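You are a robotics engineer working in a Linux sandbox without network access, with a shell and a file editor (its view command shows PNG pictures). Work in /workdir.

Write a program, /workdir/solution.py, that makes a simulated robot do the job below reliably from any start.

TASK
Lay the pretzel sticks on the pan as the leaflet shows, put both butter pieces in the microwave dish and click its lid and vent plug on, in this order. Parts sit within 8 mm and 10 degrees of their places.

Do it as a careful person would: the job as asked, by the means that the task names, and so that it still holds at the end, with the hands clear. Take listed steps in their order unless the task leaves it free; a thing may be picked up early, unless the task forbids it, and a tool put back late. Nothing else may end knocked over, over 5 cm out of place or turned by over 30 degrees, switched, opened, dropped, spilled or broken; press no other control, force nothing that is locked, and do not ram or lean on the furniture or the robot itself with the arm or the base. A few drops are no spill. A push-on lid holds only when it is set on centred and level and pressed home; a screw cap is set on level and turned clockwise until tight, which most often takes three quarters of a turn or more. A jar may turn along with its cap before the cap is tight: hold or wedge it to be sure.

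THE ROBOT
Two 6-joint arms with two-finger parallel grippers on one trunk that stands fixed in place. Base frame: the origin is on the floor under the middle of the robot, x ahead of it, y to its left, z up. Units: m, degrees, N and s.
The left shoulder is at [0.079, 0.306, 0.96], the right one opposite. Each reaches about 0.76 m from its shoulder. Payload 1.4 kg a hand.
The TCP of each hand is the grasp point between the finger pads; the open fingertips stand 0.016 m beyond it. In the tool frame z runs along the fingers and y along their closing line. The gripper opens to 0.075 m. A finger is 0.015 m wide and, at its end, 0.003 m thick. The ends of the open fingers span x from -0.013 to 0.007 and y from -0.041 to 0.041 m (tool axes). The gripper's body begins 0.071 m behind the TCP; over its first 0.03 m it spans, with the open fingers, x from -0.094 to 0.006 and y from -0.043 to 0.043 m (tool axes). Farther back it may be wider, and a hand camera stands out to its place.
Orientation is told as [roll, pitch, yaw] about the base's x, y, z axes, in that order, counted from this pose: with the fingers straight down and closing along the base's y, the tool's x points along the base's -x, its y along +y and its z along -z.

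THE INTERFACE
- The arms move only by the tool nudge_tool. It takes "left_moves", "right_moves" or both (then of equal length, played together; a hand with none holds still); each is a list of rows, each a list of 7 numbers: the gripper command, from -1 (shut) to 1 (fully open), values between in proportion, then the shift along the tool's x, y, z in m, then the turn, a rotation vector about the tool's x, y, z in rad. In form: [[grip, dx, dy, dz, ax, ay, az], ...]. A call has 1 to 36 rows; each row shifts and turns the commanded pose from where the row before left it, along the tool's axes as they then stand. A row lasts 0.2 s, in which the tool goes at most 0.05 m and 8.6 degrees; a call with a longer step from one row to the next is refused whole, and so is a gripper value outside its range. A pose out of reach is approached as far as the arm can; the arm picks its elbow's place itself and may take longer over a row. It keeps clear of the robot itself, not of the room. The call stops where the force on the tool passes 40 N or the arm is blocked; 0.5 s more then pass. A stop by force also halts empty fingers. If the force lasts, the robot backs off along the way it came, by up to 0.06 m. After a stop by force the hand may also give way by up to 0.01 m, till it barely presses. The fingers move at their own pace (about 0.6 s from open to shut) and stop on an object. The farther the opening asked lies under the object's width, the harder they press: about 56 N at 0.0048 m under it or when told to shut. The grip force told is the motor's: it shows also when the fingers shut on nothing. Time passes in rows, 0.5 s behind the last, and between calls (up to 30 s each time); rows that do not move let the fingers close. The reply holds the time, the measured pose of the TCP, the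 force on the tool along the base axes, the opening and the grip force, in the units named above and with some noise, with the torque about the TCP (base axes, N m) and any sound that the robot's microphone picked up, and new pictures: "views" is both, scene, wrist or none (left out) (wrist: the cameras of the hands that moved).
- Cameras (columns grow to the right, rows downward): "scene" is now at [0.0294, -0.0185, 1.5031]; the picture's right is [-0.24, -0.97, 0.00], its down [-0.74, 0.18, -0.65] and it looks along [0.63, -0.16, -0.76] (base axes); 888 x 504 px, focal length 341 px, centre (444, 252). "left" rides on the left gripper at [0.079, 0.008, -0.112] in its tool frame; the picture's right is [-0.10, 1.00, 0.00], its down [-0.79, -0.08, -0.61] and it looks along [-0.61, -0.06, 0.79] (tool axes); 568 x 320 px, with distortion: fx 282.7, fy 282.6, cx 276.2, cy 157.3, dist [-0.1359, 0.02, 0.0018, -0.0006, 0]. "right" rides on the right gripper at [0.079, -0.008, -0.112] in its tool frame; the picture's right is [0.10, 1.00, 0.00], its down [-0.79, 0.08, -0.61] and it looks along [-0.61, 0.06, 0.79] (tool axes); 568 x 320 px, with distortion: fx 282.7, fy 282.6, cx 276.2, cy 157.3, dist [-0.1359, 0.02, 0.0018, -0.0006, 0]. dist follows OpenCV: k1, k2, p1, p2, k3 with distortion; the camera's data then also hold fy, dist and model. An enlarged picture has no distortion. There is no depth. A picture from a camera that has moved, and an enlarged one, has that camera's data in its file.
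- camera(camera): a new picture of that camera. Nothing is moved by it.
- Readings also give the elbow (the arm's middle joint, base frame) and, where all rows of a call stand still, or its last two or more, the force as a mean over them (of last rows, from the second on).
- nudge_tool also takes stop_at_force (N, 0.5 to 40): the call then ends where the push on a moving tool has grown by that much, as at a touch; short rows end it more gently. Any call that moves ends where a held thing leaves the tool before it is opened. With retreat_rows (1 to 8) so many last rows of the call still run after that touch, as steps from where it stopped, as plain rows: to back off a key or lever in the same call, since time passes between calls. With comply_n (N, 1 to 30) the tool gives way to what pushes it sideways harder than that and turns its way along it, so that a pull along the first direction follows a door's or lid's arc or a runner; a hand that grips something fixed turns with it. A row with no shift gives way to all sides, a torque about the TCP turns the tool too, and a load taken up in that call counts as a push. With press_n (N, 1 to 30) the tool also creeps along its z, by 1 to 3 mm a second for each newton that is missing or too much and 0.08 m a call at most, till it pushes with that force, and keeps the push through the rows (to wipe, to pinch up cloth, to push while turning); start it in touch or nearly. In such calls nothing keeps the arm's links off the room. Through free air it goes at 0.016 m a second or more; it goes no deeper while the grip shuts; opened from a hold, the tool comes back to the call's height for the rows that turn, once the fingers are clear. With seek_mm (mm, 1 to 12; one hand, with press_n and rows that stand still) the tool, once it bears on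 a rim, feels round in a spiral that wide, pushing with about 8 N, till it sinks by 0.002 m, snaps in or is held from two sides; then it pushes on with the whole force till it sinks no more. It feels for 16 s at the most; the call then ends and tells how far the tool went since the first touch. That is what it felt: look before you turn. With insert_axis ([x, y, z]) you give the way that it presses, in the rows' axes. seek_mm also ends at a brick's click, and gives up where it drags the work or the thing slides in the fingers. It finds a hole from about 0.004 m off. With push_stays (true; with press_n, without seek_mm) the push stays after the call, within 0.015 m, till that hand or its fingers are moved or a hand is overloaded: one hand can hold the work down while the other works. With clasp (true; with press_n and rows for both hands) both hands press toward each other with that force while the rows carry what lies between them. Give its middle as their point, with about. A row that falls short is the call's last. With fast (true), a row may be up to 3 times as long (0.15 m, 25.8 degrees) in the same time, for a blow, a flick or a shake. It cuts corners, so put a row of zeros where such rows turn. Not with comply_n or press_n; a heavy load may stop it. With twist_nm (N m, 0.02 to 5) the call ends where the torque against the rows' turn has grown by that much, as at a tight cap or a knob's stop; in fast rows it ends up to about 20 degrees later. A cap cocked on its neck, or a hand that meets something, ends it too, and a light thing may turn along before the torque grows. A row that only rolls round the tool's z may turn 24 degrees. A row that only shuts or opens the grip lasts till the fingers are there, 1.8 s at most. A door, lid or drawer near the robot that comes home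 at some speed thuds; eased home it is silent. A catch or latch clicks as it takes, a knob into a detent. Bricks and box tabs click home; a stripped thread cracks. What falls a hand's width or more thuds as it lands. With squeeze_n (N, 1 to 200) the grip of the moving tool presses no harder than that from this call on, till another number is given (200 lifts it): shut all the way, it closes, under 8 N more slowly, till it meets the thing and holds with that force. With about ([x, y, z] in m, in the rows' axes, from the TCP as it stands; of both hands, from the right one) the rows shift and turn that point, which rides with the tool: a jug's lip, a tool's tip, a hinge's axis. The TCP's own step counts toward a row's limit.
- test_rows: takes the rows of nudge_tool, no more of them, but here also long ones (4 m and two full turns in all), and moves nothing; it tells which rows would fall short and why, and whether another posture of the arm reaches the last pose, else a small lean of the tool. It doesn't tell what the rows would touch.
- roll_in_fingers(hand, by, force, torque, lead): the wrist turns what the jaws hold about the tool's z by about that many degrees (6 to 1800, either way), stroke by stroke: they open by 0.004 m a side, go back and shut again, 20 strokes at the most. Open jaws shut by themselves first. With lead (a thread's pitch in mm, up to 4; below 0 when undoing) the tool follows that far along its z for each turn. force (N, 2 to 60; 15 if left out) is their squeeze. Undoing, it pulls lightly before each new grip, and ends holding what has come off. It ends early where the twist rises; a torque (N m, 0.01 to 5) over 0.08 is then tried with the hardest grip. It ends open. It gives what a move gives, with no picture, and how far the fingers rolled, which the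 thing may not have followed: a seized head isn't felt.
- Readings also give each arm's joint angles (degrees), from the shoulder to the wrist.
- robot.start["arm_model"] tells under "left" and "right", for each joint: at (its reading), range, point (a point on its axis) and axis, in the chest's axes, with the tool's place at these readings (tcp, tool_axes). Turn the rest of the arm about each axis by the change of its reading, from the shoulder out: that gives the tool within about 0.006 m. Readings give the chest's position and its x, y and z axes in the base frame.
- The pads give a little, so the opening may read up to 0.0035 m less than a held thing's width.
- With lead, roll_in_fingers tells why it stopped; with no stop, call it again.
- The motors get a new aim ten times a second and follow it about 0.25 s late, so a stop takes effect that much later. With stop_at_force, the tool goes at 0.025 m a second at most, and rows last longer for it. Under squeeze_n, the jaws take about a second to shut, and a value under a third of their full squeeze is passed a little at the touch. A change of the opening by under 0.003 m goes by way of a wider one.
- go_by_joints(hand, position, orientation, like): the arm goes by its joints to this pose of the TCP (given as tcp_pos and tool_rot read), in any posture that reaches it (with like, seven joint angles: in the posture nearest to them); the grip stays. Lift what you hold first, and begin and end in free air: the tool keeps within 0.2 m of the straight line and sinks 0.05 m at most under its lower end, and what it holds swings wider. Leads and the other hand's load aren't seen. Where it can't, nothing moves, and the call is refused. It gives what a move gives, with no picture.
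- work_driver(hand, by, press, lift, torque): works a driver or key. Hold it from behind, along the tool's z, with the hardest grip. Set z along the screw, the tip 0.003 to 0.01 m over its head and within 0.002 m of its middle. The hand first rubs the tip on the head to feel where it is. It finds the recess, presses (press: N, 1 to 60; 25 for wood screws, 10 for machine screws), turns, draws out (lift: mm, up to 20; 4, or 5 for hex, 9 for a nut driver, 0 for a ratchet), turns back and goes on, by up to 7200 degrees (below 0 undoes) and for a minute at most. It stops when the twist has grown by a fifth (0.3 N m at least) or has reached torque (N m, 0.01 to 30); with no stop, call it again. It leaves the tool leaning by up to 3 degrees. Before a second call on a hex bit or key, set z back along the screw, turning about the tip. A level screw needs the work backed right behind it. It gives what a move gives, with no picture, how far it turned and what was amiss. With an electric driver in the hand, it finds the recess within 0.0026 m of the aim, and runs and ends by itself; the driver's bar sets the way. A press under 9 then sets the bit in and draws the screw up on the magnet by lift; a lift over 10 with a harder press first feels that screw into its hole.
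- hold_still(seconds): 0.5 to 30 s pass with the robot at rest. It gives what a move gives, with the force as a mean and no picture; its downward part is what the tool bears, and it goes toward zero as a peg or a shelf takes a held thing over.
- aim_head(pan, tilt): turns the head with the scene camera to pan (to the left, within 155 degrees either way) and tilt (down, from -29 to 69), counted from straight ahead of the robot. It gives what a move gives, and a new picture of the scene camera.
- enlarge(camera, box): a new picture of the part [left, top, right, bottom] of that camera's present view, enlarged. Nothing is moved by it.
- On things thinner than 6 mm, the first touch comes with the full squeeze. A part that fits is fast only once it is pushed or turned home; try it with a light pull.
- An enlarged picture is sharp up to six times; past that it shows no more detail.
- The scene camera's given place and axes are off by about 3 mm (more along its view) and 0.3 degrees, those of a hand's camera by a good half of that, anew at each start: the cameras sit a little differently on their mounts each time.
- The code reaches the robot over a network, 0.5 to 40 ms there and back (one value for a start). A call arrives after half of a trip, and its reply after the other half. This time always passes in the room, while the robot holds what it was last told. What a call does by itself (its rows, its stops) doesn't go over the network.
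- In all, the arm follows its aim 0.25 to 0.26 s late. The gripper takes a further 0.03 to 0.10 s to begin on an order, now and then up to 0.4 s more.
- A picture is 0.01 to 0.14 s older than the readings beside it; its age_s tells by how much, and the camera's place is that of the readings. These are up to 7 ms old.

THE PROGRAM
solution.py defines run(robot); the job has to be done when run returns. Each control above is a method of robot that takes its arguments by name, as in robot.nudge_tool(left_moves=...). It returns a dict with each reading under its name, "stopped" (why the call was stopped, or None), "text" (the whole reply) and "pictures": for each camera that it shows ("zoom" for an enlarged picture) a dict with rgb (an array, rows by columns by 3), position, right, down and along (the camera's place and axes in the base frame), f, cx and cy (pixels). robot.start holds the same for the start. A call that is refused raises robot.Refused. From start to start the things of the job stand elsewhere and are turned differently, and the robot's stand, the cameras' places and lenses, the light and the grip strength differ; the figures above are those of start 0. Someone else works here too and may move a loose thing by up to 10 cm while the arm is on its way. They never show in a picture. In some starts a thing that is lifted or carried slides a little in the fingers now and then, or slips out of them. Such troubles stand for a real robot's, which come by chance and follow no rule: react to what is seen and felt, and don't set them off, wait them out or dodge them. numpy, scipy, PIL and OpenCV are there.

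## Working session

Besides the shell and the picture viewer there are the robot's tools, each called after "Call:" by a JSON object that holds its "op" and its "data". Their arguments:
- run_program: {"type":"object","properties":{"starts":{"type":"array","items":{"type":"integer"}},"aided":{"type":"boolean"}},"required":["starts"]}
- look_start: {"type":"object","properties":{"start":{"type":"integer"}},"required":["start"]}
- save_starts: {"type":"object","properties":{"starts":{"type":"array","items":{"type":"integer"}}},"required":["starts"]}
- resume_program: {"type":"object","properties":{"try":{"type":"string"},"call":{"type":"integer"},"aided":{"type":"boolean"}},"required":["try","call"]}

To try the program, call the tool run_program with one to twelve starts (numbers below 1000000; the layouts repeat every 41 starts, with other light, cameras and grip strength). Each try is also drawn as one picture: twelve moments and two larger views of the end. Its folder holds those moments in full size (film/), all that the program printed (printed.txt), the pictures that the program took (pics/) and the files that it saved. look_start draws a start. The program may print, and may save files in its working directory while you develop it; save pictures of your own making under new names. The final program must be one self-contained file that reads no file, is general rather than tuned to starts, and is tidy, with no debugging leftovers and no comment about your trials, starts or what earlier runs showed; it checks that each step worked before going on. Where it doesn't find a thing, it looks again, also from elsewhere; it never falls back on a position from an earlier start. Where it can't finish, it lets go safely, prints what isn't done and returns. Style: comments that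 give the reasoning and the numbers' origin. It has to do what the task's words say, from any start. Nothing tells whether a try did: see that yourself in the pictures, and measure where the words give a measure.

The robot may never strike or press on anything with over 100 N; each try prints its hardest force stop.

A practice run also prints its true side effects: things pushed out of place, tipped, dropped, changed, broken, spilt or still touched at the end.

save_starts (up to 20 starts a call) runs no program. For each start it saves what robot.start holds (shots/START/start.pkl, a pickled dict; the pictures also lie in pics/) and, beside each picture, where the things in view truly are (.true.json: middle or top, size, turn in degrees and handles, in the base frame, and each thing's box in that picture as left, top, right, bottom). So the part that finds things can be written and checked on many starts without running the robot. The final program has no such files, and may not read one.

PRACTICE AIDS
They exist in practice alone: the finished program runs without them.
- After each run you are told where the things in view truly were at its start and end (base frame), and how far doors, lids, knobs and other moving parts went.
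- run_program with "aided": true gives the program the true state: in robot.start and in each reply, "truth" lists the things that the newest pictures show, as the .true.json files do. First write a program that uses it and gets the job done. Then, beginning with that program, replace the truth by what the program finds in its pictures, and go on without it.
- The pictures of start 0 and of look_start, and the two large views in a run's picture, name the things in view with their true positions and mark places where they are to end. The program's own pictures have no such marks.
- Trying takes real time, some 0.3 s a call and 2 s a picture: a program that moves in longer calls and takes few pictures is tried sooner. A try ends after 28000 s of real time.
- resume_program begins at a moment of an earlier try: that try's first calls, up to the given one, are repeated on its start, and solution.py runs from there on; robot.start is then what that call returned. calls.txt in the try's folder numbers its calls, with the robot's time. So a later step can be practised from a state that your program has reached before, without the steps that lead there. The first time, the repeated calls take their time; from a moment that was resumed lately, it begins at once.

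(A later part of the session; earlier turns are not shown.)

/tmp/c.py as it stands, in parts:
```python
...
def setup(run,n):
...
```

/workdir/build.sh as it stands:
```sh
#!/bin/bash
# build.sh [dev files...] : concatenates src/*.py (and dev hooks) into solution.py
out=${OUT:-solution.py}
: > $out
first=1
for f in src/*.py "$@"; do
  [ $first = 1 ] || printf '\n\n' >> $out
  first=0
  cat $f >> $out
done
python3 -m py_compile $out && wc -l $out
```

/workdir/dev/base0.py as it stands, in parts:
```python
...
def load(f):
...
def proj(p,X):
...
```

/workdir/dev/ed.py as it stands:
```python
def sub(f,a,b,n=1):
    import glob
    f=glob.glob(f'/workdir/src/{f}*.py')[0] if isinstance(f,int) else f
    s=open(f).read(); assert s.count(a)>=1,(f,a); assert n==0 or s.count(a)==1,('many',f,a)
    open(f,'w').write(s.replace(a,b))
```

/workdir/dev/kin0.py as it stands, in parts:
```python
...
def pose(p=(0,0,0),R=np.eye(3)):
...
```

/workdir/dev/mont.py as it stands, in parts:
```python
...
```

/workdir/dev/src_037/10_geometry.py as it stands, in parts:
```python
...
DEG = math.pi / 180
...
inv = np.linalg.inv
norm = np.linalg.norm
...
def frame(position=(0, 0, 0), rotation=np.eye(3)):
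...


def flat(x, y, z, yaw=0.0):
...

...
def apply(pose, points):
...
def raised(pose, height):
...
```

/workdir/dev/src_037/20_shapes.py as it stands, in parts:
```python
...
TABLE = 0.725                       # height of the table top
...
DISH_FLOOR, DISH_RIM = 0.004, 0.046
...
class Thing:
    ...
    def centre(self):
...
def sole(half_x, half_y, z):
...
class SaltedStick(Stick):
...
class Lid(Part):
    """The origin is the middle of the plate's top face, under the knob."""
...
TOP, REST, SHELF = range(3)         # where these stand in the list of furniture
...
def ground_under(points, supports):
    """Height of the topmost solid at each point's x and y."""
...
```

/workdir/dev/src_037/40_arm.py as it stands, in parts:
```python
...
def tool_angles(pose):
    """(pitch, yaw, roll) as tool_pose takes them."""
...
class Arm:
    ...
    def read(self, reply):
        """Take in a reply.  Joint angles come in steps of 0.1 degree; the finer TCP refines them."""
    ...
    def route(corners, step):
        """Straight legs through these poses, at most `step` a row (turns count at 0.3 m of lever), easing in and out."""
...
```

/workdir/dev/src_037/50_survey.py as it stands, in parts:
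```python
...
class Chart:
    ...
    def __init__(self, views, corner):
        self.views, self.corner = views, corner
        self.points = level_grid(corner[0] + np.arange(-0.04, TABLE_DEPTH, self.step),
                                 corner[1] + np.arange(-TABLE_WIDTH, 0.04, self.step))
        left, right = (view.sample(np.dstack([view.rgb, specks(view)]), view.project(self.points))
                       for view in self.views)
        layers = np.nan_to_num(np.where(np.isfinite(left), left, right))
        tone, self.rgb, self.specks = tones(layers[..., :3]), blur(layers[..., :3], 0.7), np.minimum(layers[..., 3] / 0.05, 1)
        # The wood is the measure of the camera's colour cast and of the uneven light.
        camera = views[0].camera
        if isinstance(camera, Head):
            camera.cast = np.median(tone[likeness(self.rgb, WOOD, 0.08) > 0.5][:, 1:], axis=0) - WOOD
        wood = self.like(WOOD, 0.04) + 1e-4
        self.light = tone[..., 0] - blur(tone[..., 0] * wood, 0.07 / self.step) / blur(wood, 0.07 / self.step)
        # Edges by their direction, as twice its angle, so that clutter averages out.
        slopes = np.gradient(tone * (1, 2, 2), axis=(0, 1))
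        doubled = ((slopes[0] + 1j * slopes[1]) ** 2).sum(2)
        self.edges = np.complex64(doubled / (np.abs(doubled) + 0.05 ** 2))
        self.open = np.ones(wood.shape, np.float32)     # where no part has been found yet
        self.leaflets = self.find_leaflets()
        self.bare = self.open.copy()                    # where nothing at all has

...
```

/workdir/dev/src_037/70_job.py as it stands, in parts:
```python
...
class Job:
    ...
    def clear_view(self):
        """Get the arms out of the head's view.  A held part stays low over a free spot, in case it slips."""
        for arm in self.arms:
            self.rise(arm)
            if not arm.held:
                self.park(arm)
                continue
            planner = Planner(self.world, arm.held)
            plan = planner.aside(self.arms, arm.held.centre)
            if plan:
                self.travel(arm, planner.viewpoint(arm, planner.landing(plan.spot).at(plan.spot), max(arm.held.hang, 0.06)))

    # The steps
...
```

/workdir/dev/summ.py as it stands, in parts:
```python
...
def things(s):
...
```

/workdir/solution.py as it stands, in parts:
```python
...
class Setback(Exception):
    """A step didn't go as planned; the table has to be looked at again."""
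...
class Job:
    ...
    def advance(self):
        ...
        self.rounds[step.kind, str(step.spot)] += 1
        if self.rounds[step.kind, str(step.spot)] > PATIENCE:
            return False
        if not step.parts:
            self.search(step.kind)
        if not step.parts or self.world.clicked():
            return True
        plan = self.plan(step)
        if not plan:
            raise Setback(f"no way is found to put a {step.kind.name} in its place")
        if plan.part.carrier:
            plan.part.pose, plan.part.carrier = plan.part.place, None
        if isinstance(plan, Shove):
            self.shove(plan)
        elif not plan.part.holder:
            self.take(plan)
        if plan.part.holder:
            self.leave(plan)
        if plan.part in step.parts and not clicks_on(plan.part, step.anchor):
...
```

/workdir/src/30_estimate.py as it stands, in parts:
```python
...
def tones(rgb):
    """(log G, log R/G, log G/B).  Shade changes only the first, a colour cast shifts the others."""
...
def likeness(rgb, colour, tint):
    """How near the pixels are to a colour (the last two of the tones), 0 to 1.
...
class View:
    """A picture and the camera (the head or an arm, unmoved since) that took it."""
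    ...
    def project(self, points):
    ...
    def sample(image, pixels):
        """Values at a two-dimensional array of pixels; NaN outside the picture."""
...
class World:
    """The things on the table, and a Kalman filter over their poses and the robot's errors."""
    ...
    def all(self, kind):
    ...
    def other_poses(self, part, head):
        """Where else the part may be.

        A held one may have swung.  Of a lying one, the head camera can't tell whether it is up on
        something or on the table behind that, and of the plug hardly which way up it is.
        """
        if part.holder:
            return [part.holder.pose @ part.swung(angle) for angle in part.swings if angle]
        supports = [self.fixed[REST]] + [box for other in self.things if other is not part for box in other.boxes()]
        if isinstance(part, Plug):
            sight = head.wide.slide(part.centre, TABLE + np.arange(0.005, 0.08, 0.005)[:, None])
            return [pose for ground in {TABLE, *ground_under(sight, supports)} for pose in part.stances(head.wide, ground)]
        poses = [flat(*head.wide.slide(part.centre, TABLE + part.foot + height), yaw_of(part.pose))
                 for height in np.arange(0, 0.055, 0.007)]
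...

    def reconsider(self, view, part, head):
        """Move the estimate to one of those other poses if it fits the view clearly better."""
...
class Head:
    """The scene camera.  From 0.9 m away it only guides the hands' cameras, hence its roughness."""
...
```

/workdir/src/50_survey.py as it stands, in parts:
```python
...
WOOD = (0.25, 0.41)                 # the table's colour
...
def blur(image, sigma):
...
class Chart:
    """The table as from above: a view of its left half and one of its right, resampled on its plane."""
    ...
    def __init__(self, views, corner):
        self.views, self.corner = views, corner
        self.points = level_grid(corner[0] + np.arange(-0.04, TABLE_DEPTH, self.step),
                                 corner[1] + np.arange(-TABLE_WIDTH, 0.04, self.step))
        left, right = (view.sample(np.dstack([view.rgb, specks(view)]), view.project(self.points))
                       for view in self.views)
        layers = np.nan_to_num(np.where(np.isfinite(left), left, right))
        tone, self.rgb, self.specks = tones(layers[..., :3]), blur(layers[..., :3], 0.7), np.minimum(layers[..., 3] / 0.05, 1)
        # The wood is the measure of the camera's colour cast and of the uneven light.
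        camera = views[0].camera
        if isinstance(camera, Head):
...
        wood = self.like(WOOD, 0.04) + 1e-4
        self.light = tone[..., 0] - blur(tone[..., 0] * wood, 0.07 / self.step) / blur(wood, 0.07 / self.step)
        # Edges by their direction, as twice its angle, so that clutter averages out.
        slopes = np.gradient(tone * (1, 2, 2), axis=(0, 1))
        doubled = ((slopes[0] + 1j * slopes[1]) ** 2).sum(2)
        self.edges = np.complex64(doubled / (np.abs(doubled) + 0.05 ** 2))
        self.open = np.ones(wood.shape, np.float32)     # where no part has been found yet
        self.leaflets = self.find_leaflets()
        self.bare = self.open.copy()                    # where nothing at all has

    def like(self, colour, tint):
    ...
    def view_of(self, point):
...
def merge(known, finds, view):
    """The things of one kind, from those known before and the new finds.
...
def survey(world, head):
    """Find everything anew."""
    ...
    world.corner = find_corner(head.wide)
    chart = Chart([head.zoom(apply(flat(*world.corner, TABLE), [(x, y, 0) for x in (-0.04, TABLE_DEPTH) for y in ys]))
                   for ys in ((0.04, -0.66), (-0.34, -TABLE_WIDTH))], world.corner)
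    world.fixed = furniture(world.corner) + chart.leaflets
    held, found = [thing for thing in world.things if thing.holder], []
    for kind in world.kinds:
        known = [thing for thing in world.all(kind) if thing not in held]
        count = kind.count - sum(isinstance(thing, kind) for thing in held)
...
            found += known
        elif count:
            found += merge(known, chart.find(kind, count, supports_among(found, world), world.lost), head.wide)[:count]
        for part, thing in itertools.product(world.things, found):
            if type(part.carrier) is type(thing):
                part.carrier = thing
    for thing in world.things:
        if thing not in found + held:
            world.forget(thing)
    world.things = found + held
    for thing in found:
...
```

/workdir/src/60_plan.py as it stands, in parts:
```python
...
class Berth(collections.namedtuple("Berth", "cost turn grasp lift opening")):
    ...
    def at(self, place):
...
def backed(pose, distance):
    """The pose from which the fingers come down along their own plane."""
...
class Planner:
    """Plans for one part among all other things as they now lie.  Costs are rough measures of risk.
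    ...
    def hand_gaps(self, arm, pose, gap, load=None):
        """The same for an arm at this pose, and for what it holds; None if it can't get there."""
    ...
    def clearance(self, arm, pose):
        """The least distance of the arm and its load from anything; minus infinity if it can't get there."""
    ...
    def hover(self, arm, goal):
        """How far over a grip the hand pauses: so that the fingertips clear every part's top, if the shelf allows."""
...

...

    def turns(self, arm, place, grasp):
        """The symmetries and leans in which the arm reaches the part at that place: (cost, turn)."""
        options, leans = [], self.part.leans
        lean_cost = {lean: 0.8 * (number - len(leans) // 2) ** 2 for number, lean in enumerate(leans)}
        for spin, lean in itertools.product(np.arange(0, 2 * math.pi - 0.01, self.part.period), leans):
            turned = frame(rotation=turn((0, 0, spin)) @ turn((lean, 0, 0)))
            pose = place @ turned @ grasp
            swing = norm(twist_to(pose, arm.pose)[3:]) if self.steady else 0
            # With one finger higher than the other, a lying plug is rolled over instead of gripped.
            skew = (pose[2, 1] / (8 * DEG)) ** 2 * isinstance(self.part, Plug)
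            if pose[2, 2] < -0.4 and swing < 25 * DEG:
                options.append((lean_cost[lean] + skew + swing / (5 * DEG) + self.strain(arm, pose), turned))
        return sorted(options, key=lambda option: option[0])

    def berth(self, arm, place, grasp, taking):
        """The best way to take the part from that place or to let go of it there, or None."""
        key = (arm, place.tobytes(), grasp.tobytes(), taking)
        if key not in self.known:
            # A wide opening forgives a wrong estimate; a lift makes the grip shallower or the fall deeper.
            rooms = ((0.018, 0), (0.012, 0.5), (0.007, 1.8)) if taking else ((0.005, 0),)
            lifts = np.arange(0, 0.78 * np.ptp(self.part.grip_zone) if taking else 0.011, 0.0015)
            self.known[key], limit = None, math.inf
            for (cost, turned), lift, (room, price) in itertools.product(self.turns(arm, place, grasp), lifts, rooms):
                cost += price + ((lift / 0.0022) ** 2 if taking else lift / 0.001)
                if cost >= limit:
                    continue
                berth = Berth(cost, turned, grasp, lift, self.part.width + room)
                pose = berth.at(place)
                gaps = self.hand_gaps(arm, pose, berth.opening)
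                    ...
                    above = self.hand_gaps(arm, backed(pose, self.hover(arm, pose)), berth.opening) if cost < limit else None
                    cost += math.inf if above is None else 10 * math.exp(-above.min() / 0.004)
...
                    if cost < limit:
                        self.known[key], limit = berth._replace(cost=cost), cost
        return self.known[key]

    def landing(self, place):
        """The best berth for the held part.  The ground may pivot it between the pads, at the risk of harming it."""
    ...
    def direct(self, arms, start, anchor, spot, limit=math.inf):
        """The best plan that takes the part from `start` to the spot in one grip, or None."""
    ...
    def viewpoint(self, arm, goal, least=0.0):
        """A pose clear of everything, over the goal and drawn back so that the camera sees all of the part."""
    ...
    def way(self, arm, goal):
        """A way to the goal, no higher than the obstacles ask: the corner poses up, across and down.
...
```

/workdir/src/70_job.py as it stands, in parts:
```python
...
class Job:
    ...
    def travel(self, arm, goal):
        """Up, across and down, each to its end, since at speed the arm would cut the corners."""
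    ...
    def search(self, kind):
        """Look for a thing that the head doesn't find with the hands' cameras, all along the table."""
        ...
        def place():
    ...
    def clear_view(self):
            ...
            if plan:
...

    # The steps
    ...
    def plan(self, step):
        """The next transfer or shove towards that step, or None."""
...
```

```bash
cd /workdir; python3 - <<'E'
exec(open('dev/ed.py').read())
sub(50,'''            camera.cast = np.median(tone[likeness(self.rgb, WOOD, 0.08) > 0.5][:, 1:], axis=0) - WOOD
''','''            for tint in (0.15, 0.1, 0.08, 0.08):        # the cast may be greater than the spread of the grain
                camera.cast = np.median(tone[self.like(WOOD, tint) > 0.5][:, 1:], axis=0) - WOOD
''')
sub(50,'''        if count:
            found += merge(''','''        # Under its lid the dish doesn't show, and the white butter board would pass for it.
        if kind is Dish and any(norm((lid.centre - dish.centre)[:2]) < 0.03 for lid in world.all(Lid) for dish in known):
            found += known
        elif count:
            found += merge(''')
sub(30,'''        return [pose for pose in poses
                if pose[2, 3] - part.foot < ground_under(apply(pose, part.sole), supports).max() + 0.004]
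''','''        around = sole(part.face[0], part.face[1] + 0.008, 0)    # the edge of what it lies on may be known no better
        return [pose for pose in poses if pose[2, 3] - part.foot < ground_under(apply(pose, around), supports).max() + 0.004]
''')
sub(60,'''                    cost += math.inf if above is None else 10 * math.exp(-above.min() / 0.004)
''','''                    cost += math.inf if above is None else 10 * math.exp(-above.min() / 0.004)
                    cost += self.stoop(arm, pose) if cost < limit and taking and isinstance(self.part, Lid) else 0
''')
sub(60,'''    def turns(self, arm, place, grasp):
''','''    def stoop(self, arm, pose):
        """The cost of a grip that leaves the wrist too little room under the shelf to lift the lid over the dish's rim."""
        rise = TABLE + DISH_RIM + 0.04 - pose[2, 3]     # the grip is 30 mm over the lid's underside
        gaps = self.hand_gaps(arm, frame((-0.025, 0, rise)) @ pose, self.part.width) if rise > 0.03 else None
        return 0 if gaps is None else 4 * math.exp(-max(gaps[SHELF], 0) / 0.02)

    def turns(self, arm, place, grasp):
''')
sub(70,'''                self.travel(arm, planner.viewpoint(arm, planner.landing(plan.spot).at(plan.spot), max(arm.held.hang, 0.06)))
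''','''                goal, height = planner.landing(plan.spot).at(plan.spot), max(arm.held.hang, 0.06)
                self.travel(arm, planner.viewpoint(arm, goal, height * (planner.clearance(arm, raised(goal, height)) > 0)))
''')
E
grep -n "^DISH_RIM\|DISH_RIM =\|DISH_RIM,.*=\|^RISKY\|RISKY =" src/*.py | head; sed -n '/^def pitch_cost/,/^$/p' src/60_plan.py
cat > /tmp/f.py <<'E'
exec(open('/tmp/c.py').read().split("if __name__")[0])
import re,multiprocessing as mp
def one(run):
    out=run
    L=open(f'runs/{run}/log.txt').read(); m=re.search(r'TAKE (\d+) lid.* p(-?\d+) y',L)
    z=sorted(glob.glob(f'runs/{run}/pics/*_zoom.png'))
    w=World(); h=Head(None,w); h.wide=View(load(sorted(glob.glob(f'runs/{run}/pics/*_scene.png'))[1]),h); Z=iter(z[:2]); h.zoom=lambda p:View(load(next(Z)),h)
    old=Chart.find; S=[]
    def find(s,*a): r=old(s,*a); S.extend((t.name[:2],round(float(q),2)) for q,t in r); return r
    Chart.find=find; survey(w,h); Chart.find=old
    out+=' cast %s n %d low %s'%(h.cast,len(w.things),sorted(S,key=lambda s:s[1])[:2])
    if '209' in run: out+=str([(t.name[:2],t.centre[:2]) for t in w.all((Stick,Plug))])
    if m:
        R,V=pickle.load(open(f'runs/{run}/rec.pkl','rb')); n=min(v['n'] for v in V if v['n']>int(m[1]))
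        w,h,a,v=setup(run,n); lid=w.one(Lid); P=Planner(w,lid); p=P.direct([a],lid.place,w.one(Dish),Lid.spots[0])
        if not p: return out+' noplan'
        a.pose=P.berth(a,lid.place,p.grasp,True).at(lid.place); lid.pose=inv(a.pose)@lid.pose; lid.holder=a; a.held=lid; a.gap=.031
        a.pose=backed(a.pose,P.hover(a,a.pose)); P=Planner(w,lid); pl=w.one(Dish).place@Lid.spots[0]; g=P.viewpoint(a,P.landing(pl).at(pl),0)
        c=[P.clearance(a,q) for leg in P.way(a,g) for q in a.route(leg,0.02)]
        out+=' | pitch %s -> %.0f cost %.1f clear %.0f'%(m[2],tool_angles(p.grasp)[0]/DEG,p.cost,min(c)*1e3)
    return out
for o in mp.Pool(6).map(one,['037_start%d'%s for s in range(205,217)]+['034_start153','034_start78']): print(o)
w,h,arm,v=setup('037_start206',127); s=SaltedStick(flat(.595,.513,.737,173*DEG)); w.things.append(s); w.reconsider(v,s,h); print(s.centre)
E
OMP_NUM_THREADS=1 timeout 200 python3 /tmp/f.py
```

```text
src/20_shapes.py:11:DISH_FLOOR, DISH_RIM = 0.004, 0.046
src/60_plan.py:18:RISKY = 18      # above this cost, as for a far reach with a grip off the middle, other ways are weighed
def pitch_cost(pitch):
    return ((pitch - 15 * DEG) / (20 * DEG)) ** 2       # at 15 degrees the hand's weight takes up the wrist's play

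037_start205 cast [-0.04   0.013] n 15 low [('bu', 0.16), ('di', 0.2)] | pitch 20 -> 35 cost 1.7 clear 12
037_start206 cast [0.027 0.089] n 15 low [('sa', 0.12), ('sa', 0.12)]
037_start207 cast [-0.038 -0.042] n 15 low [('ry', 0.13), ('bu', 0.15)] | pitch 30 -> 35 cost 1.5 clear 17
037_start208 cast [-0.061 -0.036] n 15 low [('bu', 0.16), ('sa', 0.21)] | pitch 15 -> 35 cost 1.6 clear 14
037_start209 cast [-0.118  0.003] n 15 low [('sa', 0.1), ('sa', 0.12)][('sa', array([0.252, 0.128])), ('sa', array([0.443, 0.45 ])), ('sa', array([0.418, 0.212])), ('sa', array([0.443, 0.401])), ('ry', array([0.429, 0.304])), ('ry', array([0.423, 0.164])), ('ry', array([0.28 , 0.308])), ('ve', array([ 0.27 , -0.062]))]
037_start210 cast [0.024 0.021] n 15 low [('sa', 0.22), ('bu', 0.24)] | pitch 15 -> 35 cost 1.6 clear 15
037_start211 cast [-0.046  0.009] n 15 low [('sa', 0.15), ('sa', 0.15)] | pitch 25 -> 35 cost 1.6 clear 14
037_start212 cast [-0.019 -0.049] n 15 low [('ry', 0.19), ('bu', 0.21)] | pitch 35 -> 35 cost 1.8 clear 11
037_start213 cast [-0.051 -0.07 ] n 15 low [('bu', 0.2), ('ry', 0.23)] | pitch 20 -> 35 cost 1.5 clear 18
037_start214 cast [0.054 0.062] n 15 low [('sa', 0.2), ('sa', 0.23)] | pitch 20 -> 35 cost 1.7 clear 12
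037_start215 cast [-0.026 -0.004] n 15 low [('bu', 0.18), ('sa', 0.22)] | pitch 20 -> 40 cost 2.2 clear 21
037_start216 cast [-0.057 -0.016] n 15 low [('bu', 0.2), ('sa', 0.27)] | pitch 15 -> 35 cost 1.5 clear 16
034_start153 cast [-0.005 -0.015] n 15 low [('sa', 0.2), ('sa', 0.2)] | pitch 40 -> 40 cost 4.1 clear 24
034_start78 cast [0.025 0.05 ] n 15 low [('bu', 0.18), ('sa', 0.18)] | pitch 20 -> 35 cost 1.6 clear 14
[0.584 0.5   0.751]
```

```bash
cd /workdir && nproc; for s in $(seq 205 216); do echo $s $(stat -c %y runs/037_start$s/log.txt | cut -c12-16) $(stat -c %y runs/037_start$s/pics/000_scene.png | cut -c12-16) $(tail -1 runs/037_start$s/log.txt); done; python3 - <<'E'
import glob,re,collections
for f in sorted(glob.glob('runs/03[0-7]*_start*/log.txt')):
    L=[l for l in open(f) if l.startswith(('TAKE','SETBACK','END','SHOVE'))]
    for i,l in enumerate(L[:-1]):
        m=re.match(r'TAKE \d+ lid \((\S+) \S+ (\S+).*grasp \(\S+ \S+ \S+ p(-?\d+).*to dish',l)
        if m and float(m[2])<.75 and int(m[3])>=30: print(f[5:17],m[1],m[3],[re.sub(r' \(.*|\d+ ','',x.strip())[:32] for x in L[i+1:i+4]])
E
cat > /tmp/g.py <<'E'
exec(open('dev/lib.py').read())
import multiprocessing as mp
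def one(run):
    z=sorted(glob.glob(f'{run}/pics/*_zoom.png')); res=[]
    for mode in (0,1):
        w=World(); h=Head(None,w); h.wide=View(load(sorted(glob.glob(f'{run}/pics/*_scene.png'))[1]),h); Z=iter(z[:2]); h.zoom=lambda p:View(load(next(Z)),h)
        old=Chart.find; S={}
        def find(s,*a):
            r=old(s,*a); S[a[0].__name__]=min([q for q,t in r]+[0]*(len(r)<a[1]))
            if mode and a[0] is Pan and r:
                v=s.view_of(r[0][1].centre); px=v.project(apply(r[0][1].pose, sole(0.14, 0.08, 0.01)))[None]
                h.cast=np.nanquantile(tones(v.sample(blur(v.rgb,1.5),px)[0])[:,1:],0.4,axis=0)
            return r
        Chart.find=find; survey(w,h); Chart.find=old; res.append([S[k] for k in ('SaltedStick','RyeStick','Dish','WholeButter','HalfButter','Plug')]+list(h.cast))
    return run,np.array(res)
np.set_printoptions(precision=2)
for r,a in mp.Pool(6).map(one,['runs/037_start%d'%s for s in (206,207,209,211,213,214)]): print(r[-3:],a[0],a[1])
E
OMP_NUM_THREADS=1 timeout 100 python3 /tmp/g.py
```

```text
2
205 21:11 00:00 END calls 380 t=2067 cpu 270
206 21:12 00:00 END calls 294 t=2049 cpu 393
207 21:10 00:00 END calls 371 t=1985 cpu 261
208 21:14 00:00 END calls 393 t=2285 cpu 358
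209 21:38 00:00 END calls 297 t=3650 cpu 1569
210 21:21 00:00 END calls 437 t=2574 cpu 539
211 21:12 00:00 END calls 396 t=2076 cpu 290
212 21:10 00:00 END calls 365 t=2008 cpu 261
213 21:09 00:00 END calls 345 t=1921 cpu 269
214 21:09 00:00 END calls 342 t=1898 cpu 257
215 21:07 00:00 END calls 340 t=1828 cpu 247
216 21:10 00:00 END calls 360 t=2044 cpu 278
031_start62/ 0.645 35 ['TAKE lid', 'TAKE vent plug', 'END calls t=cpu 302']
031_start70/ 0.667 35 ['TAKE lid', 'TAKE vent plug', 'END calls t=cpu 356']
034_start116 0.648 35 ['TAKE lid', 'TAKE vent plug', 'END calls t=cpu 373']
034_start117 0.648 30 ['TAKE vent plug', 'END calls t=cpu 433']
034_start153 0.710 40 ["SETBACK the right arm can't reac", 'SETBACK the dish is not where it', 'TAKE lid']
034_start78/ 0.519 35 ['TAKE lid', 'TAKE vent plug', 'END calls t=cpu 497']
037_start207 0.643 30 ['TAKE lid', 'TAKE vent plug', 'SETBACK from near, the grip plan']
037_start212 0.649 35 ['TAKE lid', 'TAKE vent plug', 'END calls t=cpu 261']
206 [0.12 0.19 0.34 0.45 0.47 0.4  0.03 0.09] [0.15 0.2  0.47 0.46 0.5  0.48 0.02 0.06]
207 [ 0.17  0.13  0.29  0.61  0.48  0.5  -0.04 -0.04] [ 0.17  0.13  0.31  0.61  0.48  0.5  -0.05 -0.04]
209 [ 0.1   0.28  0.22  0.34  0.38  0.19 -0.12  0.  ] [ 0.16  0.28  0.48  0.42  0.42  0.31 -0.14 -0.05]
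211 [ 0.15  0.15  0.16  0.34  0.36  0.28 -0.05  0.01] [ 0.15  0.09  0.18  0.42  0.51  0.43 -0.07 -0.05]
213 [ 0.27  0.23  0.35  0.42  0.45  0.47 -0.05 -0.07] [ 0.18  0.16  0.41  0.47  0.49  0.49 -0.08 -0.08]
214 [0.2  0.29 0.34 0.38 0.53 0.44 0.05 0.06] [0.21 0.23 0.44 0.4  0.56 0.5  0.04 0.05]
```

```bash
cd /workdir && python3 - <<'E'
exec(open('dev/ed.py').read())
sub(70,'''        if not plan:
            raise Setback(f"no way''','''        if not plan:
            self.rounds[step.kind, str(step.spot)] += 2     # looking again seldom changes that
            raise Setback(f"no way''')
E
./build.sh && cp solution.py dev/clean_038.py && grep -n "open(\|truth\|imwrite\|pickle" solution.py; python3 -m pyflakes solution.py 2>/dev/null | head
```

```text
2373 solution.py
```

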